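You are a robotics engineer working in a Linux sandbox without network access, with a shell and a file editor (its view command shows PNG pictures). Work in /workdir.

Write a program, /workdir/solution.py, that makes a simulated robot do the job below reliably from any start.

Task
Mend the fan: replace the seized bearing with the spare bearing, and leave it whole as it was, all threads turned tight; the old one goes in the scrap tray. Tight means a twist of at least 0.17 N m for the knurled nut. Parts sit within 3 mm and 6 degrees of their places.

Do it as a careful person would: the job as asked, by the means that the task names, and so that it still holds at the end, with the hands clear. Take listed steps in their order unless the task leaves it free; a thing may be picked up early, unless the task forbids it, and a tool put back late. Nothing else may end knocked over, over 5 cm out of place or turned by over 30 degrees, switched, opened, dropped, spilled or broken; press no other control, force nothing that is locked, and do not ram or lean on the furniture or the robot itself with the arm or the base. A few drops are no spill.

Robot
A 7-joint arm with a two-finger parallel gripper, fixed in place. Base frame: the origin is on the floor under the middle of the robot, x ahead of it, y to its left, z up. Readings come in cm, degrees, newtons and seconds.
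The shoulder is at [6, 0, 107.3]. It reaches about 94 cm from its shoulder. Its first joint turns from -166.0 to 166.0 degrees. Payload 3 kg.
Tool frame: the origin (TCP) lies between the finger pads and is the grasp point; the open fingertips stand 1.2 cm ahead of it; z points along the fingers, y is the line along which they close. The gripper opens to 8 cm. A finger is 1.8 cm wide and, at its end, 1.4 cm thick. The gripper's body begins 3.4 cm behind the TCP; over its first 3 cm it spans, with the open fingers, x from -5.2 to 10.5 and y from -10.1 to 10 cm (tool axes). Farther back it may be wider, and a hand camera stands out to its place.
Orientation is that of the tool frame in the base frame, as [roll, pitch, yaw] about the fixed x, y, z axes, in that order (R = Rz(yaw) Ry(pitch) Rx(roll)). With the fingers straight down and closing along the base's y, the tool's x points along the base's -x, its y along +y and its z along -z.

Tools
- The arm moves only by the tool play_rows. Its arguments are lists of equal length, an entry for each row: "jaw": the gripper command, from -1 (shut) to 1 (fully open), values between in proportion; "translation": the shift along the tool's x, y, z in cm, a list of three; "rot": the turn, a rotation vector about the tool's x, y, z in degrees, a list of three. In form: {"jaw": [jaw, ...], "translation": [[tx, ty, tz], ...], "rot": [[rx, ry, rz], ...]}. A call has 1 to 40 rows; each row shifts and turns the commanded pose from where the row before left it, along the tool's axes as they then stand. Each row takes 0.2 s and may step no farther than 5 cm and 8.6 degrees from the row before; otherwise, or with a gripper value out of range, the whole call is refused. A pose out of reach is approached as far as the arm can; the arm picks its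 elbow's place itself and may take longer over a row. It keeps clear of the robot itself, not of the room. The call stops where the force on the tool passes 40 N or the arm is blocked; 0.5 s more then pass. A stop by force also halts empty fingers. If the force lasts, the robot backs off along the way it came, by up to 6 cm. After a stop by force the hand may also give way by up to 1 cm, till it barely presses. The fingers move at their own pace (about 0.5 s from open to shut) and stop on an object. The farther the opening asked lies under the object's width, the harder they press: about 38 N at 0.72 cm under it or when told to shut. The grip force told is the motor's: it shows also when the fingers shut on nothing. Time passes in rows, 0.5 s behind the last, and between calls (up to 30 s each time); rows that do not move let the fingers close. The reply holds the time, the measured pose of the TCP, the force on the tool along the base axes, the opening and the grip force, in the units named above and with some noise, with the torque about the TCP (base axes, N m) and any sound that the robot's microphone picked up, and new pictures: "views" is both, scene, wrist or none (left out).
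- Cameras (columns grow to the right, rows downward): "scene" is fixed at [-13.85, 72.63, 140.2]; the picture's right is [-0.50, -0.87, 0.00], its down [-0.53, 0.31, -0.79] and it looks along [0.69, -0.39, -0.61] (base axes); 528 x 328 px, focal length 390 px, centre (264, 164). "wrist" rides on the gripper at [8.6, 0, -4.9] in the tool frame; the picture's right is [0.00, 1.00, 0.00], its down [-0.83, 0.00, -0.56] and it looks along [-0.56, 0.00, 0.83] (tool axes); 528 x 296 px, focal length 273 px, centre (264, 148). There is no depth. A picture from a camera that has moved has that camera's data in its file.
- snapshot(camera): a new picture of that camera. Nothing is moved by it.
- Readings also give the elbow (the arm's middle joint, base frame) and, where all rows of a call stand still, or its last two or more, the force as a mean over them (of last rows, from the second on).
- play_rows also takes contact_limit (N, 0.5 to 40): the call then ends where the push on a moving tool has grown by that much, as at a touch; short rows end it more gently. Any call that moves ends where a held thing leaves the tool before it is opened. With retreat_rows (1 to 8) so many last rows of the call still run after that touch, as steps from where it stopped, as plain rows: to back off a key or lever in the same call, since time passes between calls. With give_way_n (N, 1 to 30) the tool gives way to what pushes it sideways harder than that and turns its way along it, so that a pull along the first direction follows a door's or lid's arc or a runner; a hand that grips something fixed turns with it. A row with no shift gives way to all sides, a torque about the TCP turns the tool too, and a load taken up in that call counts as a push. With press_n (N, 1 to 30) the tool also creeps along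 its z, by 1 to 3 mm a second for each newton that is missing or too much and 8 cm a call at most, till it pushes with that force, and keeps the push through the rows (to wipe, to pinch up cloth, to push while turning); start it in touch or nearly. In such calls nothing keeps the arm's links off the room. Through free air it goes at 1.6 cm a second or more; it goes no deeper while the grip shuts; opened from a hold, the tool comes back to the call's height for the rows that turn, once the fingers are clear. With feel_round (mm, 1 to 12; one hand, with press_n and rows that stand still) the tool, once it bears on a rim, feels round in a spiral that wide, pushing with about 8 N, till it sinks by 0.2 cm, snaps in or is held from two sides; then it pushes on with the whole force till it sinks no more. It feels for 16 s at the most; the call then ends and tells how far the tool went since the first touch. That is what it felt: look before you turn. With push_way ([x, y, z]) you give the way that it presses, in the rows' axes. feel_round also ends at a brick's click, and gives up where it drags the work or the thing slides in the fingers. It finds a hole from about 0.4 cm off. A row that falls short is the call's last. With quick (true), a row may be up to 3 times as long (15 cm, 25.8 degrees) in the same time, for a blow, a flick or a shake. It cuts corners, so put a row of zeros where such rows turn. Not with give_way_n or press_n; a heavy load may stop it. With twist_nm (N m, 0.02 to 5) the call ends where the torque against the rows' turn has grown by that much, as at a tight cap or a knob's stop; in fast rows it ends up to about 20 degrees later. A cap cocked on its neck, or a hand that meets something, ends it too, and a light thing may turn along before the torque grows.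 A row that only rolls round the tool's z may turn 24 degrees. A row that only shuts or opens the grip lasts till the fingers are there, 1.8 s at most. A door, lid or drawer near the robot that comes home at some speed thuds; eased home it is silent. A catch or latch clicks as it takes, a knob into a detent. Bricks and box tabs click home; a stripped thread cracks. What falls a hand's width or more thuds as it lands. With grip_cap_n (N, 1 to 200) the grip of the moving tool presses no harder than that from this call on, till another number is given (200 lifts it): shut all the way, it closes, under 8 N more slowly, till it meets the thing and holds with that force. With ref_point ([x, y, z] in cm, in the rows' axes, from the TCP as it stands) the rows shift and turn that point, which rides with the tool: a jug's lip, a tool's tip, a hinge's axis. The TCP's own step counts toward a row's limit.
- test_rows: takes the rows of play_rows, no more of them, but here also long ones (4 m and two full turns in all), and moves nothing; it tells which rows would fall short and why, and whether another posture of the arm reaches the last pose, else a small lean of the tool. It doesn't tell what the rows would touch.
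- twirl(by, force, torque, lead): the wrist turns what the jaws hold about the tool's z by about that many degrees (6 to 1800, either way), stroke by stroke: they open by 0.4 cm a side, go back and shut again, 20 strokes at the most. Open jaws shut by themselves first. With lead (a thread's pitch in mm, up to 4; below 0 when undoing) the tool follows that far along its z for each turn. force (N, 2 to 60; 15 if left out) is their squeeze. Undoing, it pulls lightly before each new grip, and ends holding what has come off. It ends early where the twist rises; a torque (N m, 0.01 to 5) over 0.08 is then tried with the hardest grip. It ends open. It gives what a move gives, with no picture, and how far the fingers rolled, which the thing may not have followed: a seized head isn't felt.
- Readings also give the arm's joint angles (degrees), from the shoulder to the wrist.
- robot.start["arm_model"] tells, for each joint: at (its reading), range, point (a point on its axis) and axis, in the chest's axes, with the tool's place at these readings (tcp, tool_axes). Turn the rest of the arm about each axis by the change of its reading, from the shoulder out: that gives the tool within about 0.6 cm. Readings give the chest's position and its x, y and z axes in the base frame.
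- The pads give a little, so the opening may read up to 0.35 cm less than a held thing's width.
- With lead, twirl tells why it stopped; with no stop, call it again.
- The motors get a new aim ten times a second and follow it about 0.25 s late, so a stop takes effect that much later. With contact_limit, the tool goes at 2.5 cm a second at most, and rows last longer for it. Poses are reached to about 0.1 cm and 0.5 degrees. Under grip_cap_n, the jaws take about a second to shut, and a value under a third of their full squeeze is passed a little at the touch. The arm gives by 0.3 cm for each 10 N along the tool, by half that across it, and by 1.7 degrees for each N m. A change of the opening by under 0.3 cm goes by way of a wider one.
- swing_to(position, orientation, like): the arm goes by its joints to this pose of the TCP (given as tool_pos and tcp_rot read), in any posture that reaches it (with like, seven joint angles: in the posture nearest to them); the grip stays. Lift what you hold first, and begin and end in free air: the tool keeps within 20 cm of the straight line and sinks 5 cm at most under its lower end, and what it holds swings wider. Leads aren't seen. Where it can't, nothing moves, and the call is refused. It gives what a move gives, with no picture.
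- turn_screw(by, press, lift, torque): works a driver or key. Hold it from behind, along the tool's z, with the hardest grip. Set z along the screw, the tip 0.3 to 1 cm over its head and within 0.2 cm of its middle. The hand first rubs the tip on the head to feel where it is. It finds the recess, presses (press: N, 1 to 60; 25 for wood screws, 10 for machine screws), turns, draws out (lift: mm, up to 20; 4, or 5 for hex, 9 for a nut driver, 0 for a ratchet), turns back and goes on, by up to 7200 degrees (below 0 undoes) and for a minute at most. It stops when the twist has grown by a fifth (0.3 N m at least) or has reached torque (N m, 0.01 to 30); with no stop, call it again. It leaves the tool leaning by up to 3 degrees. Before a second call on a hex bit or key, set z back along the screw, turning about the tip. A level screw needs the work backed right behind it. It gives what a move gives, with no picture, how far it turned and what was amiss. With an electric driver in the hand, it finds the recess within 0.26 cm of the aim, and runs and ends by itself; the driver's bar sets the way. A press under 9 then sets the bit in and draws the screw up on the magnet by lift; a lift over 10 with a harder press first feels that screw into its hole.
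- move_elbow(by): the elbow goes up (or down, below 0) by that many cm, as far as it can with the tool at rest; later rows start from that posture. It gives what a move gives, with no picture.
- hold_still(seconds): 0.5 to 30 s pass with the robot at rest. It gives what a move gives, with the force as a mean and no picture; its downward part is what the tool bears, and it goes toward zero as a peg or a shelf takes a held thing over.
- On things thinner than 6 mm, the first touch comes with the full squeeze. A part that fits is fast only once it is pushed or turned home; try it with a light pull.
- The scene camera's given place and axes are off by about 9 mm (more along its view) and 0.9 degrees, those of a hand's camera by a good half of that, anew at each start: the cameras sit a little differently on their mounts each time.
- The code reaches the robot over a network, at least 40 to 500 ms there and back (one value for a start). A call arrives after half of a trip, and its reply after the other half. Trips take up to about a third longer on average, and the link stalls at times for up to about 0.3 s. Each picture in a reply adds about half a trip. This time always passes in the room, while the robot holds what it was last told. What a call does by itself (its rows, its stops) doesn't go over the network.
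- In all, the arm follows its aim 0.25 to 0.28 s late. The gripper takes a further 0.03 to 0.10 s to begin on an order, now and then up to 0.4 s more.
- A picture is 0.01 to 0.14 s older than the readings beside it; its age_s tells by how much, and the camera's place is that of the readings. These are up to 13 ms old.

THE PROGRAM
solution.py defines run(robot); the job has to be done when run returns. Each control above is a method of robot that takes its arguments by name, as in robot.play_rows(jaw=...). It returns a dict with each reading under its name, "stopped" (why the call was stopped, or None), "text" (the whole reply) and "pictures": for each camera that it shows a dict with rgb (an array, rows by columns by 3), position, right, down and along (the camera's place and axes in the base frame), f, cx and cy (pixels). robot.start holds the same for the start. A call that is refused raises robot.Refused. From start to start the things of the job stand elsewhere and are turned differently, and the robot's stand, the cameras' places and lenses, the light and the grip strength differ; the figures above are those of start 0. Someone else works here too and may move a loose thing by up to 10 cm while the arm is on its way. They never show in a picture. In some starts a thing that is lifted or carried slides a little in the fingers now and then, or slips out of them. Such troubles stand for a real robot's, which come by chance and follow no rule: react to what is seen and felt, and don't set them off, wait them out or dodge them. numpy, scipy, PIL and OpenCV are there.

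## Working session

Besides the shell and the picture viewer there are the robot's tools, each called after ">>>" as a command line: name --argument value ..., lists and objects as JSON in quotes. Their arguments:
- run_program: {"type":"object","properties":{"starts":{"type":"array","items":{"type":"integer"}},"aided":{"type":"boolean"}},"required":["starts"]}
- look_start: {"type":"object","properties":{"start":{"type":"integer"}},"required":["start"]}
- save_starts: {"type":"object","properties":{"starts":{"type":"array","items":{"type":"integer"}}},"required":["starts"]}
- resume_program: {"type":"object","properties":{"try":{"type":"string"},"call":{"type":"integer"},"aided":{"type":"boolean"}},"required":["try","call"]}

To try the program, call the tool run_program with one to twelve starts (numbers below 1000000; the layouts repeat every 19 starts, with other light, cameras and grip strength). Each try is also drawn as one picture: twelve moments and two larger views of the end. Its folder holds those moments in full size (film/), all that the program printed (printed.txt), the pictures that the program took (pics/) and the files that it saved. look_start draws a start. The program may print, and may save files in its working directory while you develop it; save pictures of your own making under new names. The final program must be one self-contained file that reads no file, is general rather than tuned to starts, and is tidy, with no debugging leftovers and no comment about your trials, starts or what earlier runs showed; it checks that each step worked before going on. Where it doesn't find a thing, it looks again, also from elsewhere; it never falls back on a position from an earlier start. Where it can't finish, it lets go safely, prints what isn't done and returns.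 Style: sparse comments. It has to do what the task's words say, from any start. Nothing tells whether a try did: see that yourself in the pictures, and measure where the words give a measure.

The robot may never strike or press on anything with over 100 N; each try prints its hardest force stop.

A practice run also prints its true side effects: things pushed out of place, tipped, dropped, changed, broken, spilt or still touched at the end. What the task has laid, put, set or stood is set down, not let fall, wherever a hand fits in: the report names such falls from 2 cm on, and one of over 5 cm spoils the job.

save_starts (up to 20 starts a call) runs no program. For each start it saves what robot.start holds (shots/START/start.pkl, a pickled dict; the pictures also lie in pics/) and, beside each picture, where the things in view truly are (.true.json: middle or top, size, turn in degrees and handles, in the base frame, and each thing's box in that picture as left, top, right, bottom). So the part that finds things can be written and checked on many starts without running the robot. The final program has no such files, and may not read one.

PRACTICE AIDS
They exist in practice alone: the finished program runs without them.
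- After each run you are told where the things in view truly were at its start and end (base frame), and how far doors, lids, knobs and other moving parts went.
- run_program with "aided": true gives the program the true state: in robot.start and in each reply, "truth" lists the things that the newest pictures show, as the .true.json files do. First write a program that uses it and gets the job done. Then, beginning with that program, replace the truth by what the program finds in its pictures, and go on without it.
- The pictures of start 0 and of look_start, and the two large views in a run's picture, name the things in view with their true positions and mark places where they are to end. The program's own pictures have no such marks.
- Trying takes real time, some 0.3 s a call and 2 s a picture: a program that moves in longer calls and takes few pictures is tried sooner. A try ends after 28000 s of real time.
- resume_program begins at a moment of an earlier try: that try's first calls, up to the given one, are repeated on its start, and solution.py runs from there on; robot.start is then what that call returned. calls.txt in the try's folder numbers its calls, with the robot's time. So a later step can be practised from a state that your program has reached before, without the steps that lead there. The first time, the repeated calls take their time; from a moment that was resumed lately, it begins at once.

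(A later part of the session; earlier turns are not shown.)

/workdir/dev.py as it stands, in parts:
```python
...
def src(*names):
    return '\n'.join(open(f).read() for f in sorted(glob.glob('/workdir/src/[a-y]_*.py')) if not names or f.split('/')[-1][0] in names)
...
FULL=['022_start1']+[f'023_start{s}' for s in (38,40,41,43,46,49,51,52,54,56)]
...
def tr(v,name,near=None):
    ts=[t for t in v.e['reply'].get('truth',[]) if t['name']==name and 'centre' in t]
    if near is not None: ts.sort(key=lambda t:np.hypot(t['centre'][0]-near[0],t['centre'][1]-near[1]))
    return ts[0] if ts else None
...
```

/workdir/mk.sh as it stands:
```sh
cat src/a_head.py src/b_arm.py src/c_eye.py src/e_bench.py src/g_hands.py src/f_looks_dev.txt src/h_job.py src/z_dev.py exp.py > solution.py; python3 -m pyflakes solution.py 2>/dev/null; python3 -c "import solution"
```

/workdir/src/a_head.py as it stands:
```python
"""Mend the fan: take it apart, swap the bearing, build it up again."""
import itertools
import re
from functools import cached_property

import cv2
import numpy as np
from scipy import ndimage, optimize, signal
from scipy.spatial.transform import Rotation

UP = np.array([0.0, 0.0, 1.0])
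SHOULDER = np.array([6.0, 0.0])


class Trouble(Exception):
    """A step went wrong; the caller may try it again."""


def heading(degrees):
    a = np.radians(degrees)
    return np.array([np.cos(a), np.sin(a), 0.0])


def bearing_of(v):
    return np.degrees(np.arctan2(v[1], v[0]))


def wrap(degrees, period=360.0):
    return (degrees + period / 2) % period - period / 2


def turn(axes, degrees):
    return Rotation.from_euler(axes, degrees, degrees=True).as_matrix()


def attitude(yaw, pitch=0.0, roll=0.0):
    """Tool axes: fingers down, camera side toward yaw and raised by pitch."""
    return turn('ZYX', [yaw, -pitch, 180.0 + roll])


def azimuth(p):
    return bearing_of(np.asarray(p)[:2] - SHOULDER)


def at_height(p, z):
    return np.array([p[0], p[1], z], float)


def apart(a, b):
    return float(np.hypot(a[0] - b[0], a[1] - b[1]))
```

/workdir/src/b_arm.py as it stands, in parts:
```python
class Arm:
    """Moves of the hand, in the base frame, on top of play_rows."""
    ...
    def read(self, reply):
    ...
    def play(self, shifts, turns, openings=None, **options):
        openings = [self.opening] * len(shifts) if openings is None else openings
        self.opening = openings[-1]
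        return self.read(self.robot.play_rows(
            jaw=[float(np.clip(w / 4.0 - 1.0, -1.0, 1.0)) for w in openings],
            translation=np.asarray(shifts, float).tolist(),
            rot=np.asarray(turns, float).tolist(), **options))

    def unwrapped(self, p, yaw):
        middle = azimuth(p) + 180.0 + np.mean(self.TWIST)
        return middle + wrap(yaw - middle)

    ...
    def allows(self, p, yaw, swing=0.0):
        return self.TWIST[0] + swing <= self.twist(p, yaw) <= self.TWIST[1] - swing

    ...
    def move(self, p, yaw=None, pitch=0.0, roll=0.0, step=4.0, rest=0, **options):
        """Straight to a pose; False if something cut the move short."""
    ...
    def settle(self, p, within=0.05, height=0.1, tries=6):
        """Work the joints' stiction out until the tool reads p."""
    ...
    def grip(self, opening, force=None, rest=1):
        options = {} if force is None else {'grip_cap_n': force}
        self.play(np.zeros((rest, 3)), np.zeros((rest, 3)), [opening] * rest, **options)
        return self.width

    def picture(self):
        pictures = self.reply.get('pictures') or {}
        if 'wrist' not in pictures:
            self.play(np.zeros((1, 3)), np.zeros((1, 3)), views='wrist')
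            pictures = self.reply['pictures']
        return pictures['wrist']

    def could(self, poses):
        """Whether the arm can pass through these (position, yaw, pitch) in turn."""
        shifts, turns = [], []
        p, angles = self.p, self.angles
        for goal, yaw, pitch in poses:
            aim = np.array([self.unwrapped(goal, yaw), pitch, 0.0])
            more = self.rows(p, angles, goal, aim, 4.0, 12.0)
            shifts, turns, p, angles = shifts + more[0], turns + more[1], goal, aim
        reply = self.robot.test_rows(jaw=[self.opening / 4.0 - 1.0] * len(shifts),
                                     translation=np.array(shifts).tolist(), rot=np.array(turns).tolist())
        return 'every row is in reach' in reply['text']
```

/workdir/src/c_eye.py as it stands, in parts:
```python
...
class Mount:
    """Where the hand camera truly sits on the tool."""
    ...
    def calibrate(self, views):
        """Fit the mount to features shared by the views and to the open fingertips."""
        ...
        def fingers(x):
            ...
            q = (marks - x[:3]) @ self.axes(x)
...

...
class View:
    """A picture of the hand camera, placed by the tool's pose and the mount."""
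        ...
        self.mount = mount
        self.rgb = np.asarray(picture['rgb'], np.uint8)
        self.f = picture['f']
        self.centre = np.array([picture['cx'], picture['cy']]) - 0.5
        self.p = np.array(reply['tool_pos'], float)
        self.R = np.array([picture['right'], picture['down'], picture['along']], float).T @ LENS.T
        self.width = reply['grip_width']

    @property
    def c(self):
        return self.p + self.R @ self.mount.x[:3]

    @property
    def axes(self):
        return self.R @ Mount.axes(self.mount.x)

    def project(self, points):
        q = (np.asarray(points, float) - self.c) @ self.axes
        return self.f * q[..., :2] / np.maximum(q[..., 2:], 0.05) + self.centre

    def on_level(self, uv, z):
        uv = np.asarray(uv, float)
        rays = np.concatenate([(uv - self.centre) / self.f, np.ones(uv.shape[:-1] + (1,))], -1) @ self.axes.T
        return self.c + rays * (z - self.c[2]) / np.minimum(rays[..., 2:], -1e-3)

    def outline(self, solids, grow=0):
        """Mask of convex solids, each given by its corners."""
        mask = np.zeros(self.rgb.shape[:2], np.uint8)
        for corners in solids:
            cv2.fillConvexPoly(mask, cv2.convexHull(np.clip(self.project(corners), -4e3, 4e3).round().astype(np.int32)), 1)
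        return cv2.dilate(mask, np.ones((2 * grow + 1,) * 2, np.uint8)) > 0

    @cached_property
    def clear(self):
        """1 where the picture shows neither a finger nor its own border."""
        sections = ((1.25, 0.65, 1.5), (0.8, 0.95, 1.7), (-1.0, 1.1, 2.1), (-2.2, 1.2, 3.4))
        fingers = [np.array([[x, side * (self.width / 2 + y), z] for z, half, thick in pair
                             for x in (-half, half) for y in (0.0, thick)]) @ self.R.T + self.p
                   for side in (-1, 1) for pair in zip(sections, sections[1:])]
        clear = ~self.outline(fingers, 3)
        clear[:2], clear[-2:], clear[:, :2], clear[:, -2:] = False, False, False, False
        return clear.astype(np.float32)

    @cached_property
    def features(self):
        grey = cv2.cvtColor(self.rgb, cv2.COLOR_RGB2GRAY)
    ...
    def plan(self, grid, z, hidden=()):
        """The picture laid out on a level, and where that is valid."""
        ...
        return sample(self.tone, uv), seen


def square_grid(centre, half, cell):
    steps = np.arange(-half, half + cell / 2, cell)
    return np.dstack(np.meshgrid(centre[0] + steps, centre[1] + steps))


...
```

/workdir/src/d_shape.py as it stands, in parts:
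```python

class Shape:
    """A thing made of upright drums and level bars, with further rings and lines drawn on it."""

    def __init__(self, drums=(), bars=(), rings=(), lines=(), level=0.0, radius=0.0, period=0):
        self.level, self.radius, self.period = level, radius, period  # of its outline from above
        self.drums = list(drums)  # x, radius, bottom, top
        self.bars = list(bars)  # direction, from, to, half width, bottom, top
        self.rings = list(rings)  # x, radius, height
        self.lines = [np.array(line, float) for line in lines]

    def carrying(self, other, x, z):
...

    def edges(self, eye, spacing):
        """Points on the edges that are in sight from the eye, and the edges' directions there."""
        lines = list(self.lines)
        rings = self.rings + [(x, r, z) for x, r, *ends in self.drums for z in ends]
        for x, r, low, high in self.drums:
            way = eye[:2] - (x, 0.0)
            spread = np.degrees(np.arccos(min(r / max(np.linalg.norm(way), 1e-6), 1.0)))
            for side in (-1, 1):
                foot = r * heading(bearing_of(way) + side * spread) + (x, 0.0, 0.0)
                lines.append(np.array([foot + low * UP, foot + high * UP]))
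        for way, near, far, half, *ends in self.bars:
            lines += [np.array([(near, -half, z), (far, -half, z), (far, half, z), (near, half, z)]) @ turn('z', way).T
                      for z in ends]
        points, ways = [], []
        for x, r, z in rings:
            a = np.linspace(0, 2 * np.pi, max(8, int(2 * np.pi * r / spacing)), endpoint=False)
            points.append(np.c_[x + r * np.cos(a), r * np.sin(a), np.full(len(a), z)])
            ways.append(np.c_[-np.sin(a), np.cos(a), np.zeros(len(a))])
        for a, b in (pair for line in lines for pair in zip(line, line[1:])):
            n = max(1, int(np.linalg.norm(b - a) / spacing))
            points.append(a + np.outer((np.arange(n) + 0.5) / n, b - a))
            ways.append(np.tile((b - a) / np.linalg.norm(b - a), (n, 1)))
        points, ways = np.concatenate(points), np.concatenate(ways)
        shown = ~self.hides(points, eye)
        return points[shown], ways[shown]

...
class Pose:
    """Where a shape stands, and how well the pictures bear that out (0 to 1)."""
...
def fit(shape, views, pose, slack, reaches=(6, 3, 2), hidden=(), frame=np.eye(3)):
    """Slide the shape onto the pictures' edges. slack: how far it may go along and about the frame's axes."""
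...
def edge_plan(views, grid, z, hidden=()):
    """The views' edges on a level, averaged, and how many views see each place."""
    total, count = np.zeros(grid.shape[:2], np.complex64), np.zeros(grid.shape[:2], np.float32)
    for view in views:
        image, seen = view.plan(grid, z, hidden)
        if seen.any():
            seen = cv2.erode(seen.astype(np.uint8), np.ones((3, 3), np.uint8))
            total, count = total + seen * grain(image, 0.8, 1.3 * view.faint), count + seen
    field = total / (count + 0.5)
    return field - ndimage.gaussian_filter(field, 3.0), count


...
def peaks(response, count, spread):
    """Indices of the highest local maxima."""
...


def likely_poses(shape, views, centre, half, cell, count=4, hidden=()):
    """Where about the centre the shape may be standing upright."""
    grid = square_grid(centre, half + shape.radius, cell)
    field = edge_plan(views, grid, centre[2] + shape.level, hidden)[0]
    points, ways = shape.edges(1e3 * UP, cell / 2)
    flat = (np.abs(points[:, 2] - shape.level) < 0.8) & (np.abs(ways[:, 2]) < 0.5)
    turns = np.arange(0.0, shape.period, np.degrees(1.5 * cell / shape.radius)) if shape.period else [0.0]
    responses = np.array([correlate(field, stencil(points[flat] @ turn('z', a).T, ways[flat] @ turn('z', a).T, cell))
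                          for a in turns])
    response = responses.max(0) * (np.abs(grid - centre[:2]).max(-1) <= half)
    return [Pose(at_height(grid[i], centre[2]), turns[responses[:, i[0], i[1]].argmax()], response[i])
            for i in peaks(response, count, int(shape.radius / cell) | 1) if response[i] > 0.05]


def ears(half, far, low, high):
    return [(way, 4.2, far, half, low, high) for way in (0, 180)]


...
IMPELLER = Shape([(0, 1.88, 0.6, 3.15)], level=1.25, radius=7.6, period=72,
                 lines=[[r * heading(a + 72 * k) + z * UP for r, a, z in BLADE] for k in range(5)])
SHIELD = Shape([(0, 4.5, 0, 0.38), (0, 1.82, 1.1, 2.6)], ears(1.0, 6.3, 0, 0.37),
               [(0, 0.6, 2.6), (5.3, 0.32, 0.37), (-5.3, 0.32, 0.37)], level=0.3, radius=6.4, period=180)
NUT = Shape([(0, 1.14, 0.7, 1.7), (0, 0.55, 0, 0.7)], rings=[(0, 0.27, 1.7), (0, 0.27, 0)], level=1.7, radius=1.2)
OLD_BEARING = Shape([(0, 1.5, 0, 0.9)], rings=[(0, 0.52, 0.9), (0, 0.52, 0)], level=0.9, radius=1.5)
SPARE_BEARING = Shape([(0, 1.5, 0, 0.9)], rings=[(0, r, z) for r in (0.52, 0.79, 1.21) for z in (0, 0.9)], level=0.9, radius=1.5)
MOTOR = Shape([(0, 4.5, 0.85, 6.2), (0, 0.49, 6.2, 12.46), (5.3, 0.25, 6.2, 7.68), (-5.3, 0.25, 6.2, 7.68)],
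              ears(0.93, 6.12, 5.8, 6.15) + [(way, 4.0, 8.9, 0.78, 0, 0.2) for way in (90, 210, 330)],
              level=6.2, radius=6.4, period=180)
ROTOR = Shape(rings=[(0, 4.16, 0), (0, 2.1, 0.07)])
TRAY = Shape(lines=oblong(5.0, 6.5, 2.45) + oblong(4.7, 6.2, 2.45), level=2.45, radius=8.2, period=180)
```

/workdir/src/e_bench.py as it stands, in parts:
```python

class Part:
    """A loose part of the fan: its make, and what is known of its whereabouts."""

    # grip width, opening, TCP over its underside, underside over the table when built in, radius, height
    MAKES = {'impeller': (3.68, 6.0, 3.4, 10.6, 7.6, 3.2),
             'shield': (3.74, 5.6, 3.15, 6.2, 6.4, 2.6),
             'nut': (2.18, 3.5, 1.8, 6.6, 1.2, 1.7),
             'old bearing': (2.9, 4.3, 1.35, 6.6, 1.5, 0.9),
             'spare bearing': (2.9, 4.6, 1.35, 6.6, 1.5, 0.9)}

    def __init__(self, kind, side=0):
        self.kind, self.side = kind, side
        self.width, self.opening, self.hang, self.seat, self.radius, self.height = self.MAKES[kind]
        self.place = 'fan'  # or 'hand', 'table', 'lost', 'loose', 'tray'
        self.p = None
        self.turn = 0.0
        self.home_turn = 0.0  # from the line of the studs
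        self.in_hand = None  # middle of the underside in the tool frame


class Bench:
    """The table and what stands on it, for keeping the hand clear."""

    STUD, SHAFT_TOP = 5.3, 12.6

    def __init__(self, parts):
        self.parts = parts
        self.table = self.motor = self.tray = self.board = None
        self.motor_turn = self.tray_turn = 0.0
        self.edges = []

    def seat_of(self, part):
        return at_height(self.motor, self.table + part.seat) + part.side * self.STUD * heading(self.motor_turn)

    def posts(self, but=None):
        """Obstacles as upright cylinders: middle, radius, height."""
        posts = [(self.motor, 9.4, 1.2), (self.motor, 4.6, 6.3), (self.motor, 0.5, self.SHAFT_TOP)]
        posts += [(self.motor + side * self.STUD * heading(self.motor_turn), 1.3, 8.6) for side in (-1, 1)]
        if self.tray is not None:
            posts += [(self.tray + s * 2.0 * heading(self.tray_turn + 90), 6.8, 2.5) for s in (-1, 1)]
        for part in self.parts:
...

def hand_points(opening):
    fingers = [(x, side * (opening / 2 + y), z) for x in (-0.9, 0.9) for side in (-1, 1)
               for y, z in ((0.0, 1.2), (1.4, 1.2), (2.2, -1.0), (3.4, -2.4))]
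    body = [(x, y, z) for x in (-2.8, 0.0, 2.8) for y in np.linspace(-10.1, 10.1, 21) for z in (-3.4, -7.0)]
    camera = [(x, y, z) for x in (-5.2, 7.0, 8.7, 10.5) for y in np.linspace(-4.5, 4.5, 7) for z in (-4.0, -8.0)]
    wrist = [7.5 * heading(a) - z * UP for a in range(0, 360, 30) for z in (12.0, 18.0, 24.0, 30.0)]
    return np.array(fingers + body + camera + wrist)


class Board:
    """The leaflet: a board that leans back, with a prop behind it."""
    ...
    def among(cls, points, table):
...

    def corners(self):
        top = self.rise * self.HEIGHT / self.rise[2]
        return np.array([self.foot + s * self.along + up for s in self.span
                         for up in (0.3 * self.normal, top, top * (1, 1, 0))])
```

```bash
cd /workdir && mkdir -p old && cp -r src old/src_aided && python3 - <<'E'
s=open('src/d_shape.py').read()
s=s.replace('''    def edges(self, eye, spacing):''','''    @cached_property
    def corners(self):
        rims = [post(np.array([x, 0.0, low]), r, high - low) for x, r, low, high in self.drums]
        return np.concatenate(rims + self.lines)

    def edges(self, eye, spacing):''')
s=s.replace('''

class Shape:''','''

def post(foot, radius, height):
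    return np.array([foot + radius * heading(a) + z * UP for a in range(0, 360, 30) for z in (0.0, height)])


class Shape:''',1)
s=s.replace('''            points.append(a + np.outer((np.arange(n) + 0.5) / n, b - a))''','''            points.append(a + np.outer((np.arange(n) + 0.5) / n, b - a))''')
s=s.replace('''    """The views' edges on a level, averaged, and how many views see each place."""''','''    """The views' edges on a level, averaged."""''')
s=s.replace("return field - ndimage.gaussian_filter(field, 3.0), count","return field - ndimage.gaussian_filter(field, 3.0)")
s=s.replace("field = edge_plan(views, grid, centre[2] + shape.level, hidden)[0]","field = edge_plan(views, grid, centre[2] + shape.level, hidden)")
s=s.replace('''def ears(half''','''def tinted_places(tint, views, centre, half, count=4, hidden=()):
    """Where about the centre a small patch stands out from its ground in the given colour."""
    grid = square_grid(centre, half, 0.3)
    total, weight = np.zeros(grid.shape[:2]), np.zeros(grid.shape[:2])
    for view in views:
        image, seen = view.plan(grid, centre[2] + 1.0, hidden)
        hue, seen = image[..., 1:] @ np.float32(tint), seen.astype(np.float32)
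        near, far = (cv2.GaussianBlur(hue * seen, (0, 0), blur) / (cv2.GaussianBlur(seen, (0, 0), blur) + 1e-3)
                     for blur in (2.3, 9.0))
        total, weight = total + (near - far) * seen, weight + seen
    response = total / (weight + 0.5)
    return [Pose(at_height(grid[i], centre[2]), 0.0, response[i]) for i in peaks(response, count, 9) if response[i] > 0.05]


def table_edges(views, middle, hidden):
    """The long straight edges round the middle, as (outward normal, offset)."""
    grid = square_grid(middle, 75.0, 0.5)
    field = edge_plan(views, grid, middle[2], hidden)
    xy, field = grid[np.abs(field) > 0.15] - middle[:2], field[np.abs(field) > 0.15]
    votes = []
    for way in range(360):
        facing = np.maximum((field * np.exp(-2j * np.radians(way))).real - 0.7 * np.abs(field), 0.0)
        beside = np.abs(xy @ heading(way + 90)[:2]) < 45.0
        votes.append(np.histogram(xy @ heading(way)[:2], 70, (0.0, 70.0), weights=facing * beside)[0])
    votes = np.array(votes)
    first = votes.max(1).reshape(4, 90).sum(0).argmax()
    return [(heading(way)[:2], middle[:2] @ heading(way)[:2] + np.argmax(votes[way] > 0.6 * votes[way].max()))
            for way in range(first, 360, 90) if votes[way].max() > 6.0]


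def best(poses):
    return max(poses, key=lambda pose: pose.score, default=Pose(np.zeros(3)))


def ears(half''')
open('src/d_shape.py','w').write(s)

s=open('src/c_eye.py').read()
s=s.replace('''def square_grid(''','''class RoomView(View):
    """A picture of the fixed camera."""

    c = axes = None

    def __init__(self, picture):
        self.rgb = np.asarray(picture['rgb'], np.uint8)
        self.f = picture['f']
        self.centre = np.array([picture['cx'], picture['cy']]) - 0.5
        self.c = np.array(picture['position'], float)
        self.axes = np.array([picture['right'], picture['down'], picture['along']], float).T
        self.clear = np.pad(np.ones(np.subtract(self.rgb.shape[:2], 4), np.float32), 2)


def square_grid(''')
i=s.index('    def on_level'); j=s.index('    def outline')
s=s[:i]+s[j:]
open('src/c_eye.py','w').write(s)

s=open('src/b_arm.py').read()
i=s.index('    def picture(self)'); j=s.index('    def could')
s=s[:i]+'''    @property
    def contorted(self):
        return abs(self.reply['joint angles'][2]) > 50.0

    def straighten(self):
        """Bring the elbow back over the line from the shoulder to the hand."""
        like = [azimuth(self.p), 10.0, 0.0, self.reply['joint angles'][3], 0.0, 55.0, -self.twist(self.p, self.angles[0])]
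        with suppress(self.robot.Refused):
            self.read(self.robot.swing_to(position=self.p.tolist(), orientation=list(self.reply['tcp_rot']),
                                          like=[float(angle) for angle in like]))

'''+s[j:]
open('src/b_arm.py','w').write(s)
s=open('src/a_head.py').read()
s=s.replace("from functools","from contextlib import suppress\nfrom functools")
open('src/a_head.py','w').write(s)

s=open('src/e_bench.py').read()
tail=s[s.index('def hand_points'):]
tail=tail.replace('''    def corners(self):
        top = self.rise * self.HEIGHT / self.rise[2]
        return np.array([self.foot + s * self.along + up for s in self.span
                         for up in (0.3 * self.normal, top, top * (1, 1, 0))])''','''    def corners(self):
        top = self.rise * self.HEIGHT / self.rise[2]
        return np.array([self.foot + s * self.along + up for s in self.span
                         for up in (0.8 * self.normal * (1, 1, 0), top, top * (1, 1, 0))])''')
open('src/e_bench.py','w').write('''

class Part:
    """A loose part of the fan: its make, and what is known of its whereabouts."""

    # shape, width in the grip, opening, TCP over its underside, underside over the table when built in
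    MAKES = {'impeller': (IMPELLER, 3.68, 6.0, 3.4, 10.6),
             'end shield': (SHIELD, 3.74, 5.6, 3.15, 6.2),
             'nut': (NUT, 2.2, 3.5, 1.8, 6.6),
             'seized bearing': (OLD_BEARING, 2.9, 4.3, 1.42, 6.6),
             'spare bearing': (SPARE_BEARING, 2.9, 4.6, 1.42, 6.6)}
    # colour against the table, height of the middle of the gripped band, tilts at which it can rest
    SMALL = {'nut': ((0.2, -1.0), 1.2, (0, 50, 90, 180)),
             'seized bearing': ((1.0, 0.0), 0.45, (0, 90)),
             'spare bearing': ((-0.4, 0.9), 0.45, (0, 90))}

    def __init__(self, kind, side=0):
        self.kind, self.side = kind, side
        self.shape, self.width, self.opening, self.hang, self.seat = self.MAKES[kind]
        self.tint, self.waist, self.tilts = self.SMALL.get(kind, (None, self.hang - 0.8, (0,)))
        self.radius, self.height = self.shape.radius, self.shape.corners[:, 2].max()
        self.place = 'fan'  # or 'loose' (on its pin), 'hand', 'table', 'lost', 'tray'
        self.pose = None  # where it was last seen
        self.in_hand = None  # its pose in the tool frame
        self.home_turn = 0.0  # from the line of the studs

    @property
    def on_fan(self):
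        return self.place in ('fan', 'loose')

    def depth(self, R):
        """How far the held part reaches below the TCP with the tool's axes at R."""
        return -((self.shape.corners @ self.in_hand.R.T + self.in_hand.p) @ R[2]).min()

    def resting_poses(self, p):
        for tilt in self.tilts:
            for way in range(0, 360 if tilt % 180 else 1, 30):
                R = turn('ZY', [way, tilt])
                yield Pose(at_height(p - self.waist * R[:, 2], p[2] - (self.shape.corners @ R[2]).min()), R)


class Bench:
    """The table and what stands on it, for keeping the hand clear."""

    STUD, STUD_TOP, SHAFT_TOP = 5.3, 7.8, 12.6

    def __init__(self, parts):
        self.parts = parts
        self.table = self.motor = self.tray = self.board = None
        self.edges = []

    def seat_of(self, part):
        return self.motor.p + self.motor.R @ (part.side * self.STUD, 0.0, part.seat)

    def assembly(self):
        """The motor with what is on it now, bar the impeller."""
        parts = [part for part in self.parts if part.place == 'fan' and part.shape is not IMPELLER]
        closed = any(part.shape is SHIELD for part in parts)
        shape = MOTOR if closed else MOTOR.carrying(ROTOR, 0.0, 6.2)
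        for part in parts:
            if not closed or 'bearing' not in part.kind:
                shape = shape.carrying(part.shape, part.side * self.STUD, part.seat)
        return shape

    def posts(self, but=None):
        """Obstacles as upright cylinders: middle, radius, height."""
        p, R = self.motor.p, self.motor.R
        posts = [(p, 4.6, 6.3), (p, 0.5, self.SHAFT_TOP)]
        posts += [(p + R @ heading(way) * r, 1.2, 0.3) for way in (90, 210, 330) for r in (5.5, 7.0, 8.2)]
        posts += [(p + side * self.STUD * R[:, 0], *size) for side in (-1, 1) for size in ((1.3, 6.6), (0.3, self.STUD_TOP))]
        if self.tray:
            posts += [(self.tray.p + s * 2.0 * self.tray.R[:, 1], 6.8, 2.5) for s in (-1, 1)]
        for part in self.parts:
            if part is not but and part.place == 'table':
                posts.append((part.pose.p, part.radius, part.height))
            elif part is not but and part.on_fan:
                posts.append((self.seat_of(part), part.radius, part.seat + part.height + 0.8 * (part.place == 'loose')))
        return posts

    def room(self, p, yaw, pitch=0.0, opening=4.0, but=None):
        """The least gap between the hand, with what it holds, and anything on the table."""
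        R = attitude(yaw, pitch)
        points = hand_points(opening) @ R.T + p
        girth = np.zeros(len(points))
        if but and but.place == 'hand':
            points = np.vstack([points, at_height(p + R @ but.in_hand.p, p[2] - but.depth(R))])
            girth = np.append(girth, but.radius)
        gaps = [np.maximum(np.hypot(*(points[:, :2] - middle[:2]).T) - radius - girth, points[:, 2] - self.table - height).min()
                for middle, radius, height in self.posts(but)]
        return min(gaps + [(self.board.gap(points) - girth).min() if self.board else np.inf])

    def screens(self):
        """What may hide a thing on the table, as corners of solids."""
        solids = [post(self.motor.p + 0.8 * UP, 4.6, 6.2), post(self.motor.p + 6.0 * UP, 0.7, 6.7)]
        solids += [post(self.seat_of(part), part.radius, part.height) for part in self.parts if part.on_fan]
        return solids + ([self.board.corners()] if self.board else [])

    def on_table(self, xy, margin):
        inside = np.ones(np.shape(xy)[:-1], bool)
        for normal, offset in self.edges:
            inside &= np.asarray(xy)[..., :2] @ normal < offset - margin
        return inside

    def parking(self, part, start, shun=()):
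        """Free places on the table for a part, the handiest first."""
        xy = square_grid(self.motor.p, 42.0, 1.5).reshape(-1, 2)
        reach = np.hypot(*(xy - SHOULDER).T)
        gap = np.min([np.hypot(*(xy - middle[:2]).T) - radius for middle, radius, _ in self.posts(part)]
                     + [np.hypot(*(xy - spot[:2]).T) - 3.0 for spot in shun], 0) - max(part.radius, 3.5)
        if self.board:
            gap = np.minimum(gap, (xy - self.board.foot[:2]) @ heading(bearing_of(self.board.normal))[:2] - max(part.radius, 4.0))
        free = ((gap > 1.0) & (np.hypot(*(xy - self.motor.p[:2]).T) > 15.0) & (reach > 33.0) & (reach < 80.0)
                & self.on_table(xy, part.radius + 1.5))
        cost = (np.hypot(*(xy - start[:2]).T) + 4.0 * np.maximum(5.0 - gap, 0) + 0.5 * np.maximum(np.abs(reach - 56.0) - 12.0, 0)
                + 14.0 * ~self.on_table(xy, part.radius + 6.0) + 5.0 * ~self.on_table(xy, part.radius + 11.0))
        return [at_height(spot, self.table) for spot in xy[free][np.argsort(cost[free])]]


'''+tail)
E
cat > src/g_hands.py <<'E'


class Hands:
    """Ways of handling the parts: travel, grip, set down, thread on, turn."""

    SQUEEZE = 30.0

    def __init__(self, robot):
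        self.robot = robot
        self.arm = Arm(robot)
        self.impeller, self.shield = Part('impeller'), Part('end shield')
        self.nuts = [Part('nut', 1), Part('nut', -1)]
        self.old, self.spare = Part('seized bearing'), Part('spare bearing')
        self.spare.place = 'lost'
        self.bench = Bench([self.impeller, self.shield, *self.nuts, self.old, self.spare])

    @property
    def held(self):
        return next((part for part in self.bench.parts if part.place == 'hand'), None)

    def held_pose(self, part):
        return Pose(self.arm.p + self.arm.R @ part.in_hand.p, self.arm.R @ part.in_hand.R)

    def take(self, part):
        """Note the part as held; the fingers have centred it between them."""
        R = self.arm.R
        part.place, part.in_hand = 'hand', Pose((part.pose.p - self.arm.p) @ R * (1, 0, 1), R.T @ part.pose.R)

    def check_hold(self):
        part = self.held
        if part and self.arm.width < part.width - 0.6:
            part.place, part.pose = 'lost', self.held_pose(part)
            raise Trouble(f'the {part.kind} slipped out of the fingers')

    def go(self, p, yaw=None, pitch=0.0, **options):
        arrived = self.arm.move(p, yaw, pitch, **options)
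        self.check_hold()
        if not arrived and (self.arm.stopped or np.linalg.norm(self.arm.p - p) > 1.0):
            raise Trouble(f'the arm did not get there ({self.arm.stopped or "out of reach"})')

    def rise(self, height, step=2.0):
        if self.arm.p[2] < self.bench.table + height - 0.3:
            self.go(at_height(self.arm.p, self.bench.table + height), step=step)

    def clear_height(self, stations):
        """The least height over the table at which the hand can pass the stations (x, y, yaw, pitch)."""
        bench, held = self.bench, self.held
        path = np.concatenate([np.linspace(a, b, int(max(apart(a, b) / 1.5, abs(b[2] - a[2]) / 8.0)) + 2)
                               for a, b in zip(stations, stations[1:])])
        height = 4.5 + (held.hang if held else 1.5)
        for x, y, yaw, pitch in path:
            while height < 40.0 and bench.room(np.array([x, y, bench.table + height]), yaw, pitch, self.arm.width, held) < 1.3:
                height += 0.5
        return height

    def travel(self, p, yaw, pitch=0.0, **options):
        """Up, across and down, keeping off the things on the table and the robot's own body."""
        arm, table = self.arm, self.bench.table
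        goal = np.array([p[0], p[1], arm.unwrapped(p, yaw), pitch])
        if apart(arm.p, p) > 1.0 or np.abs(goal[2:] - arm.angles[:2]).sum() > 5.0:
            if arm.contorted and not self.held:
                self.rise(26.0)
                arm.straighten()
            stations = [np.array([*arm.p[:2], *arm.angles[:2]]), goal]
            middle = np.mean(stations, 0)
            if apart(middle, SHOULDER) < min(36.0, apart(p, SHOULDER) - 2.0, apart(arm.p, SHOULDER) - 2.0):
                stations.insert(1, np.array([*(SHOULDER + 38.0 * heading(azimuth(middle))[:2]), *middle[2:]]))
            height = self.clear_height(stations)
            self.rise(height)
            if len(stations) > 2:
                self.go(at_height(stations[1], arm.p[2]), *stations[1][2:], step=3.0)
            if p[2] < table + height - 0.3:
                self.go(at_height(p, table + height), yaw, pitch, step=3.0)
        self.go(p, yaw, pitch, step=3.0 if apart(arm.p, p) > 1.0 else 1.5, **options)

    def best_yaw(self, p, part, choices=None, pitch=0.0):
        """A yaw with room for the hand at p and the least twist of the wrist, and that room."""
        arm = self.arm
        choices = azimuth(p) + 180.0 + np.arange(-90.0, 181.0, 10.0) if choices is None else choices
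        rated = [(min(self.bench.room(p, yaw, pitch, part.opening, part), 3.0), -abs(arm.twist(p, yaw) - 10.0), yaw)
                 for yaw in choices if arm.allows(p, yaw)]
        room, _, yaw = max(rated, key=lambda r: r[0] + r[1] / 150.0, default=(-1.0, 0.0, 0.0))
        return yaw, room

    def lower(self, z, beyond=0.6, limit=2.5):
        """Down to a touch that is due at the height z; False if there was none."""
        arm = self.arm
        touched = arm.p[2] > z + 1.2 and not arm.shift((z + 1.0 - arm.p[2]) * UP, step=0.4, contact_limit=4.0)
        touched = touched or not arm.shift((z - beyond - arm.p[2]) * UP, step=0.1, contact_limit=limit)
        self.check_hold()
        return touched

    def reach_for(self, p):
        """Down round a part with open fingers."""
        arm = self.arm
        arm.settle(at_height(p, arm.p[2]), within=0.08, height=0.5)
        for z, step in ((p[2] + 1.6, 0.5), (p[2] + 0.1, 0.15)):
            if arm.p[2] > z + 0.05 and not arm.shift((z - arm.p[2]) * UP, step=step, contact_limit=3.5):
                if arm.p[2] > p[2] + 0.3:
                    raise Trouble('the fingers met something on the way down')
                arm.shift(0.1 * UP)
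                p = at_height(p, max(arm.p[2], p[2]))
        arm.settle(p, within=0.04, height=0.06)

    def close_on(self, part, force=SQUEEZE):
        width = self.arm.grip(0.0, force, rest=3)
        if abs(width - part.width) > 0.25:
            self.arm.grip(min(8.0, max(part.opening, width + 1.0)), rest=2)
            raise Trouble(f'the fingers closed to {width:.1f} cm, not on the {part.kind}')

    def let_go(self, part, place):
        if part.place == 'hand':
            part.pose = self.held_pose(part)
        self.arm.grip(part.opening, rest=2)
        part.place = place

    def pulls(self, by=0.15):
        """Whether what the fingers hold stays fast under a light pull."""
        arm = self.arm
        arm.shift(np.zeros(3), rest=2)
        before, z = arm.force[2], arm.p[2]
        for lift in (1, 2, 3):
            arm.shift(by * UP, rest=3)
            fast = arm.force[2] < min(before, 0.0) - 2.0
            if fast or arm.p[2] > z + 1.4 * by + 0.05:
                break
        arm.shift(-lift * by * UP, step=by)
        return fast

    def press(self, force):
        """Push down in small steps till the force is there, then ease off."""
        arm = self.arm
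        for _ in range(30):
            arm.shift(-np.clip((force - arm.force[2]) / 60.0, 0.06, 0.2) * UP, rest=3)
            if arm.force[2] > force:
                break
        for _ in range(8):
            if arm.force[2] < 1.5:
                break
            arm.shift(min(arm.force[2] / 35.0, 0.3) * UP, rest=3)

    def thread_on(self, part, pin_top, entry):
        """Lower the held part over its pin till it is on by entry, feeling round if it bears on the pin's end."""
        arm, bench = self.arm, self.bench
        rim = at_height(bench.seat_of(part), bench.table + pin_top) - arm.R @ part.in_hand.p
        aim, depth = rim + 0.45 * UP, rim[2] - entry
        offsets = [r * heading(a) for r, n in ((0.0, 1), (0.2, 6), (0.4, 12)) for a in np.arange(n) * 360 / n]
        if arm.p[2] > rim[2] + 1.2:
            arm.settle(at_height(aim, arm.p[2]), within=0.1, height=0.5)
            arm.shift((rim[2] + 0.9 - arm.p[2]) * UP, step=0.4, contact_limit=4.0)
        for offset in offsets:
            self.check_hold()
            arm.settle(aim + offset, within=0.035, height=0.15)
            for _ in range(4):
                free = arm.shift((depth - 0.15 - arm.p[2]) * UP, step=0.08, contact_limit=2.5)
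                self.check_hold()
                if free or arm.p[2] < depth:
                    return
                arm.shift(np.zeros(3), rest=3)
                push = arm.force * (1, 1, 0)
                if arm.p[2] > rim[2] - 0.06 and np.linalg.norm(push) < 0.5 * arm.force[2] + 0.5 and arm.force[2] > 1.0:
                    break
                arm.shift(0.06 * push / max(np.linalg.norm(push), 1.0))
            arm.shift((aim[2] - arm.p[2]) * UP, step=0.3)
        raise Trouble(f'the {part.kind} would not go on')

    def strokes(self, nut, count, way, pace=22.5, climb=0.025, **options):
        """Quarter turns of a nut (way 1 tightens), with a new grip before each; False at a stop."""
        arm = self.arm
        back, ahead = 4, int(round(90.0 / pace))
        start = wrap(self.bench.motor.turn - arm.angles[0], 180.0)
        shifts, turns, openings = [], [], []
        for _ in range(count):
            again = -45.0 * way - start
            if abs(again) > 2.0 or arm.opening > 0.0:
                turns += [0.0] + [again / back] * back + [0.0, 0.0]
                openings += [nut.opening] * (1 + back) + [0.0, 0.0]
                shifts += [0.0] * (back + 3)
            turns += [90.0 * way / ahead] * ahead
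            openings += [0.0] * ahead
            shifts += [climb * way / ahead] * ahead
            start = 45.0 * way
        arm.play(np.outer(shifts, UP), np.outer(turns, UP), openings, **options)
        if arm.width < nut.width - 0.4:
            nut.place = 'lost'
            raise Trouble('the nut is not between the fingers')
        return not arm.stopped
E
cat > src/gg_looks.py <<'E'


class Looks(Hands):
    """Finding the things with the cameras."""

    SURE = 0.4  # score from which a fit counts

    def __init__(self, robot):
        super().__init__(robot)
        self.mount = Mount()
        self.overview = [View(robot.start, self.mount)]

    def snap(self):
        self.arm.shift(np.zeros(3), views='wrist')
        self.check_hold()
        return View(self.arm.reply, self.mount)

    def glance(self, p, twist):
        """A picture from high above everything."""
        self.go(p, azimuth(p) + 180.0 + twist, rest=1, views='wrist')
        return View(self.arm.reply, self.mount)

    def pan(self, p, twists):
        backward = self.arm.twist(self.arm.p, self.arm.angles[0]) > np.mean(twists)
        return [self.glance(p, twist) for twist in sorted(twists, reverse=bool(backward))]

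    def look(self, over, height, yaw):
        p = at_height(over, self.bench.table + height)
        while self.bench.room(p, yaw, 0.0, self.arm.opening, self.held) < 1.5:
            p = p + UP
        self.travel(p, yaw, rest=1, views='wrist')
        return View(self.arm.reply, self.mount)

    @staticmethod
    def within_reach(p, near=38.0, far=72.0):
        return at_height(SHOULDER, p[2]) + np.clip(apart(p, SHOULDER), near, far) * heading(azimuth(p))

    def spot_impeller(self, views):
        guesses = [pose for z in np.arange(69.0, 103.0, 3.0)
                   for pose in likely_poses(IMPELLER, views, np.array([40.0, 0.0, z]), 75.0, 0.6, 3)]
        for guess in sorted(guesses, key=lambda pose: -pose.score)[:20]:
            pose = fit(IMPELLER, views, guess, (1.5, 1.5, 2.0, 0, 0, 4), (8, 5, 3, 2))
            if pose.score > self.SURE:
                return pose
        return None

    def survey(self):
        arm, bench, views = self.arm, self.bench, self.overview
        shift = 7.0 * (len(views) // 5 % 3)
        top = at_height(arm.p, max(arm.p[2], SHOULDER_HEIGHT + 13.0))
        views.append(self.glance(top, arm.twist(top, arm.angles[0])))
        views += self.pan(top, np.arange(-80.0, 81.0, 40.0) + shift)
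        with suppress(Trouble):
            self.mount.calibrate(views[-20:])
        fan = self.spot_impeller(views[-7:])
        fan = fan or self.spot_impeller([RoomView(self.robot.snapshot(camera='scene')['pictures']['scene'])])
        if not fan:
            self.glance(self.within_reach(top + 6.0 * UP, 42.0, 42.0), 0.0)
            raise Trouble('the fan is not to be seen')
        station = self.within_reach(at_height(fan.p - 10.0 * heading(azimuth(fan.p)), fan.p[2] + 34.0), 38.0, 52.0)
        views += self.pan(station, np.arange(-80.0, 81.0, 40.0) + shift)
        with suppress(Trouble):
            self.mount.calibrate(views[-20:])
        fan = fit(IMPELLER, views[-5:], fan, (1.5, 1.5, 2.0, 0, 0, 4), (8, 5, 3, 2))
        fan = fan if fan.score > self.SURE else self.spot_impeller(views[-5:])
        if not fan:
            raise Trouble('lost sight of the fan')
        for twist in sorted((-70.0, 0.0, 70.0), reverse=bool(arm.twist(arm.p, arm.angles[0]) > 0)):
            views.append(self.glance(fan.p + 19.5 * UP + 4.0 * heading(azimuth(fan.p) + 180.0 + twist), twist))
        points = self.mount.calibrate(views[-20:])
        fan = fit(IMPELLER, views[-8:], fan, (1.0, 1.0, 1.0, 0, 0, 4))
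        if fan.score < self.SURE:
            raise Trouble('lost sight of the fan')
        bench.table = fan.p[2] - self.impeller.seat
        bench.motor, self.impeller.pose = Pose(at_height(fan.p, bench.table)), fan
        bench.board = Board.among(points, bench.table)
        self.find_tray(views[-15:], bench.motor.p, 65.0)
        hidden = bench.screens() + [post(bench.motor.p, 9.3, 0.3), post(bench.tray.p, 8.2, 2.5)]
        bench.edges = table_edges(views[-15:], bench.motor.p, hidden)
        guesses = self.candidates(self.spare, views[-15:], bench.motor.p, 60.0)
        self.spare.pose = best(fit(SPARE_BEARING, views[-15:], guess, (0.7, 0.7, 0, 0, 0, 0), (4, 2), bench.screens())
                               for guess in guesses)
        if self.spare.pose.score > 0.3:
            self.spare.place = 'table'
        else:
            self.spare.pose = bench.motor
            self.search(self.spare)

    def find_tray(self, views, centre, half):
        hidden = self.bench.screens() + self.cargo()
        rated = [(guess.score, fit(TRAY, views, guess, (1.0, 1.0, 0, 0, 0, 4), hidden=hidden))
                 for guess in likely_poses(TRAY, views, centre, half, 0.5, 3, hidden)]
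        _, tray = max(rated, key=lambda r: r[0] * r[1].score, default=(0.0, best([])))
        if tray.score < self.SURE:
            raise Trouble('the scrap tray is not to be seen')
        self.bench.tray = tray

    def cargo(self):
        """The held part as a solid that hides what lies behind it."""
        if not self.held:
            return []
        pose = self.held_pose(self.held)
        return [post(np.zeros(3), self.held.radius + 0.2, self.held.height) @ pose.R.T + pose.p]

    def place_motor(self, views, anew=False):
        """Fit the motor where it stood, or else wherever it now stands near there."""
        bench, impeller = self.bench, self.impeller
        slack, hidden = (0.5, 0.5, 0, 0, 0, 3), self.cargo()
        shape, old = (IMPELLER, impeller.pose) if impeller.on_fan else (bench.assembly(), bench.motor)
        pose = best([] if anew else [fit(shape, views, old, slack, hidden=hidden)])
        if pose.score < self.SURE:
            pose = best([pose] + [fit(shape, views, Pose(guess.p, guess.turn + flip), slack, hidden=hidden)
                                  for guess in likely_poses(shape, views, old.p, 12.0, 0.3, 3, hidden) for flip in (0, 180)])
        if pose.score < 0.33:
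            return False
        if impeller.on_fan:
            impeller.pose = Pose(pose.p, old.turn + wrap(pose.turn - old.turn, IMPELLER.period))
            pose = Pose(at_height(pose.p, bench.table), bench.motor.R)
        bench.motor = pose
        return True

    def see_motor(self, yaw, over=None, anew=False):
        """Two looks at the motor; the hand ends at the given yaw, above the motor or a part's seat."""
        bench = self.bench
        for more in (0.0, 10.0):
            height = 19.0 + 3.5 * self.impeller.on_fan + more
            views = [self.look(bench.motor.p, height, yaw + (70.0 if self.arm.twist(bench.motor.p, yaw) < 40.0 else -70.0))]
            aside = over is not None and over.side
            views.append(self.look(bench.seat_of(over) if aside else bench.motor.p, height - 3.5 * bool(aside), yaw))
            if self.place_motor(views, anew):
                return views
        raise Trouble('the motor is not to be made out')

    def lift_of(self, part, views):
        """How far over its seat the part sits on its pin; None if it is not there."""
        bench = self.bench
        seat, period = bench.seat_of(part), part.shape.period
        known = part.pose.turn if part.pose else bench.motor.turn
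        turns = known + (np.arange(-period / 2, period / 2, 6.0) if part.place == 'lost' and period else np.zeros(1))
        shaft = [] if part is self.impeller else [post(bench.motor.p + 7.0 * UP, 0.55, 5.6)]
        poses = [fit(part.shape, views, Pose(seat + lift * UP, way), (0.03, 0.03, 0.3, 0, 0, 3), (3, 2), shaft)
                 for lift in np.arange(0.0, 1.7, 0.4) for way in turns]
        pose = best(pose for pose in poses if pose.p[2] > seat[2] - 0.25)
        if pose.score < 0.37:
            return None
        part.pose = pose
        return pose.p[2] - seat[2]

    def candidates(self, part, views, centre, half):
        bench = self.bench
        if part.tint:
            found = tinted_places(part.tint, views, centre, half, 8, bench.screens())
        else:
            found = likely_poses(part.shape, views, centre, half, 0.4, 5, bench.screens())
        others = [other.pose.p for other in bench.parts if other is not part and other.place in ('table', 'tray')]
        return [pose for pose in found if bench.on_table(pose.p, -1.0) and all(apart(pose.p, p) > 1.5 for p in others)][:4]

    def look_closer(self, part, guess):
        """The pose of the part at a likely place, from two sides."""
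        bench, p = self.bench, guess.p
        outward = bearing_of(p - bench.motor.p)
        yaws = [yaw for yaw in outward + np.array([-40, 40, 0, -80, 80, -120, 120]) if self.arm.allows(p, yaw)]
        views = [self.look(p + 2.0 * heading(yaw), 13.0 + part.radius, yaw) for yaw in yaws[:2]]
        guesses = self.candidates(part, views, p, 3.0)[:1]
        if part.tint and guesses:
            return best(fit(part.shape, views, pose, (0.5, 0.5, 0.15, 0, 0, 15 * (0 < pose.tilt < 179)), (6, 3, 2), bench.screens())
                        for pose in part.resting_poses(guesses[0].p))
        pose = best(fit(part.shape, views, guess, (1.0, 1.0, 0.5, 5, 5, 5), (8, 5, 3, 2), bench.screens()) for guess in guesses)
        flips = np.round(wrap(part.pose.turn - pose.turn) / (part.shape.period or 360.0)) * part.shape.period
        return Pose(pose.p, pose.R @ turn('z', flips), pose.score)

    def search(self, part):
        """Look for a part round where it was last, then ever more widely."""
        bench = self.bench
        last = at_height(part.pose.p, bench.table)
        aside = 22.0 * heading(azimuth(last) + 90.0)
        tried = []
        for centre, height, half in ((last, 28.0, 20.0), (last, 42.0, 45.0), (last + aside, 36.0, 35.0), (last - aside, 36.0, 35.0)):
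            station = self.within_reach(centre)
            if not bench.on_table(station, 5.0) and apart(centre, last) > 1.0:
                continue
            twists = sorted((-85.0, 35.0, 155.0), reverse=bool(self.arm.twist(self.arm.p, self.arm.angles[0]) > 35.0))
            views = [self.look(station, height, azimuth(station) + 180.0 + twist) for twist in twists]
            for guess in self.candidates(part, views, centre, half):
                if all(apart(guess.p, p) > 1.5 for p in tried) and apart(guess.p, SHOULDER) < 85.0:
                    if apart(last, bench.motor.p) < 9.0 and not tried and self.back_on_fan(part):
                        return
                    tried.append(guess.p)
                    pose = self.look_closer(part, guess)
                    if pose.score > self.SURE:
                        part.place, part.pose = 'table', pose
                        return
        raise Trouble(f'the {part.kind} is not to be found')

    def see_part(self, part, yaw):
        """A look from just over a part on the table; False if it is not where it was."""
        view = self.look(part.pose.p, part.hang + 7.0 + 4.0 * (part.radius > 5.0), yaw)
        pose = fit(part.shape, [view], part.pose, (0.6, 0.6, 0, 0, 0, 4 * bool(part.shape.period)), (10, 5, 3, 2))
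        if pose.score < self.SURE:
            part.place = 'lost'
            return False
        part.pose = pose
        return True

    def see_held(self, part, view, slack, shifts):
        """Fit the held part afresh, from its noted place in the hand shifted in the given ways."""
        noted, R = self.held_pose(part), self.arm.R
        pose = best(fit(part.shape, [view], Pose(noted.p + R @ shift, noted.R), slack, (6, 3, 2), frame=R) for shift in shifts)
        if pose.score > 0.3:
            part.in_hand = Pose((pose.p - self.arm.p) @ R, R.T @ pose.R)
        return pose.score > 0.3
E
sed -i 's/^SHOULDER = np.array(\[6.0, 0.0\])/SHOULDER, SHOULDER_HEIGHT = np.array([6.0, 0.0]), 107.0/' src/a_head.py
cat > v/s11.py <<'E'
import sys,time; sys.path.insert(0,'/workdir')
from dev import *
exec(src('a','c','d','e'))
import collections
N={'impeller':('impeller','fan impeller'),'shield':('end shield','end shield'),'nut':('nut','knurled nut'),'spare bearing':('spare bearing','spare bearing')}
E=collections.defaultdict(list)
for r in FULL[1:]:
    V=views(globals(),r)
    for i,v in enumerate(V):
        tag=v.e['tag']; k=tag.partition(' ')[2]
        if k not in N: continue
        P=Part(N[k][0]); t=tr(v,N[k][1],v.p); per=bool(P.shape.period)
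        if tag.startswith('table') and t and apart(t['centre'],v.p)<1:
            p0=Pose(at_height(t['centre'],74),t['yaw']); hover=fit(P.shape,[v],Pose(p0.p+(.3,-.3,0),p0.turn+2),(.6,.6,0,0,0,4*per),(10,5,3,2))
            E[tag].append([hover.score,*(hover.p-p0.p)[:2],(hover.turn-p0.turn)*per])
        if tag.startswith('gripped'):
            h=(hover.p-v.p)@v.R*(1,0,1); q=best(fit(P.shape,[v],Pose(v.p+v.R@(h+(s,0,0)),hover.R),(.4,.05,0,0,0,3*per),(6,3,2),frame=v.R) for s in (0,-.5,.5))
            g=Pose((q.p-v.p)@v.R,v.R.T@q.R); E[tag].append([q.score,*(g.p-h)[:2],wrap(q.turn-hover.turn)])
        if tag.startswith('before'):
            q=best(fit(P.shape,[v],Pose(v.p+v.R@(g.p+(0,0,s)),v.R@g.R),(.03,.03,.4,0,0,3*per),(6,3,2),frame=v.R) for s in (0,.4,.8))
            d=(q.p-v.p)@v.R-g.p; E[tag].append([q.score,*d,wrap(q.turn-Pose(g.p,v.R@g.R).turn)])
            if abs(d[2])>.12 or q.score<.35: print(r,i,tag,d,q.score)
for k,v in sorted(E.items()):
    v=np.array(v); print(k,len(v),'min',v.min(0),'mean',v.mean(0),'max',v.max(0))
E
time python3 v/s11.py
```

```text
023_start46 45 before nut [0.01 0.01 0.32] 0.673876507121047
023_start54 39 before shield [-0.   -0.    0.27] 0.6077235321504286
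before impeller 5 min [ 0.48 -0.06 -0.04  0.02 -0.36] mean [ 0.55 -0.04 -0.02  0.05 -0.11] max [ 0.58 -0.01 -0.01  0.07  0.08]
before nut 12 min [ 0.57 -0.03 -0.01 -0.09  0.  ] mean [ 0.63 -0.01  0.    0.    0.  ] max [0.69 0.01 0.01 0.32 0.  ]
before shield 10 min [ 0.55 -0.02 -0.01 -0.02 -2.36] mean [ 0.6  -0.01  0.    0.03 -0.19] max [0.64 0.01 0.01 0.27 0.24]
before spare bearing 8 min [ 0.49 -0.04 -0.   -0.01  0.  ] mean [ 0.6  -0.02  0.    0.01  0.  ] max [0.66 0.   0.03 0.04 0.  ]
gripped impeller 5 min [0.47 0.   0.02 0.  ] mean [0.54 0.02 0.04 0.09] max [0.64 0.02 0.06 0.21]
gripped nut 13 min [ 0.48 -0.07 -0.01  0.  ] mean [0.61 0.02 0.   0.  ] max [0.69 0.1  0.03 0.  ]
gripped shield 8 min [ 0.59 -0.02 -0.01 -0.3 ] mean [ 0.64  0.03  0.01 -0.01] max [0.69 0.06 0.02 0.11]
gripped spare bearing 9 min [ 0.63 -0.03 -0.02  0.  ] mean [ 0.71 -0.01 -0.    0.  ] max [0.74 0.02 0.01 0.  ]
table impeller 6 min [ 0.73 -0.03 -0.06 -0.58] mean [ 0.74 -0.02 -0.02 -0.09] max [ 0.76 -0.    0.04  0.4 ]
table nut 15 min [ 0.62 -0.07 -0.1   0.  ] mean [ 0.67 -0.   -0.02  0.  ] max [0.69 0.05 0.05 0.  ]
table shield 8 min [ 0.63 -0.02 -0.02 -0.5 ] mean [ 0.66  0.04  0.03 -0.04] max [0.69 0.1  0.06 0.44]
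table spare bearing 9 min [ 0.7  -0.05 -0.07  0.  ] mean [ 0.76  0.01 -0.02  0.  ] max [0.78 0.08 0.05 0.  ]
real	0m8.425s
user	0m7.461s
sys	0m0.980s
```

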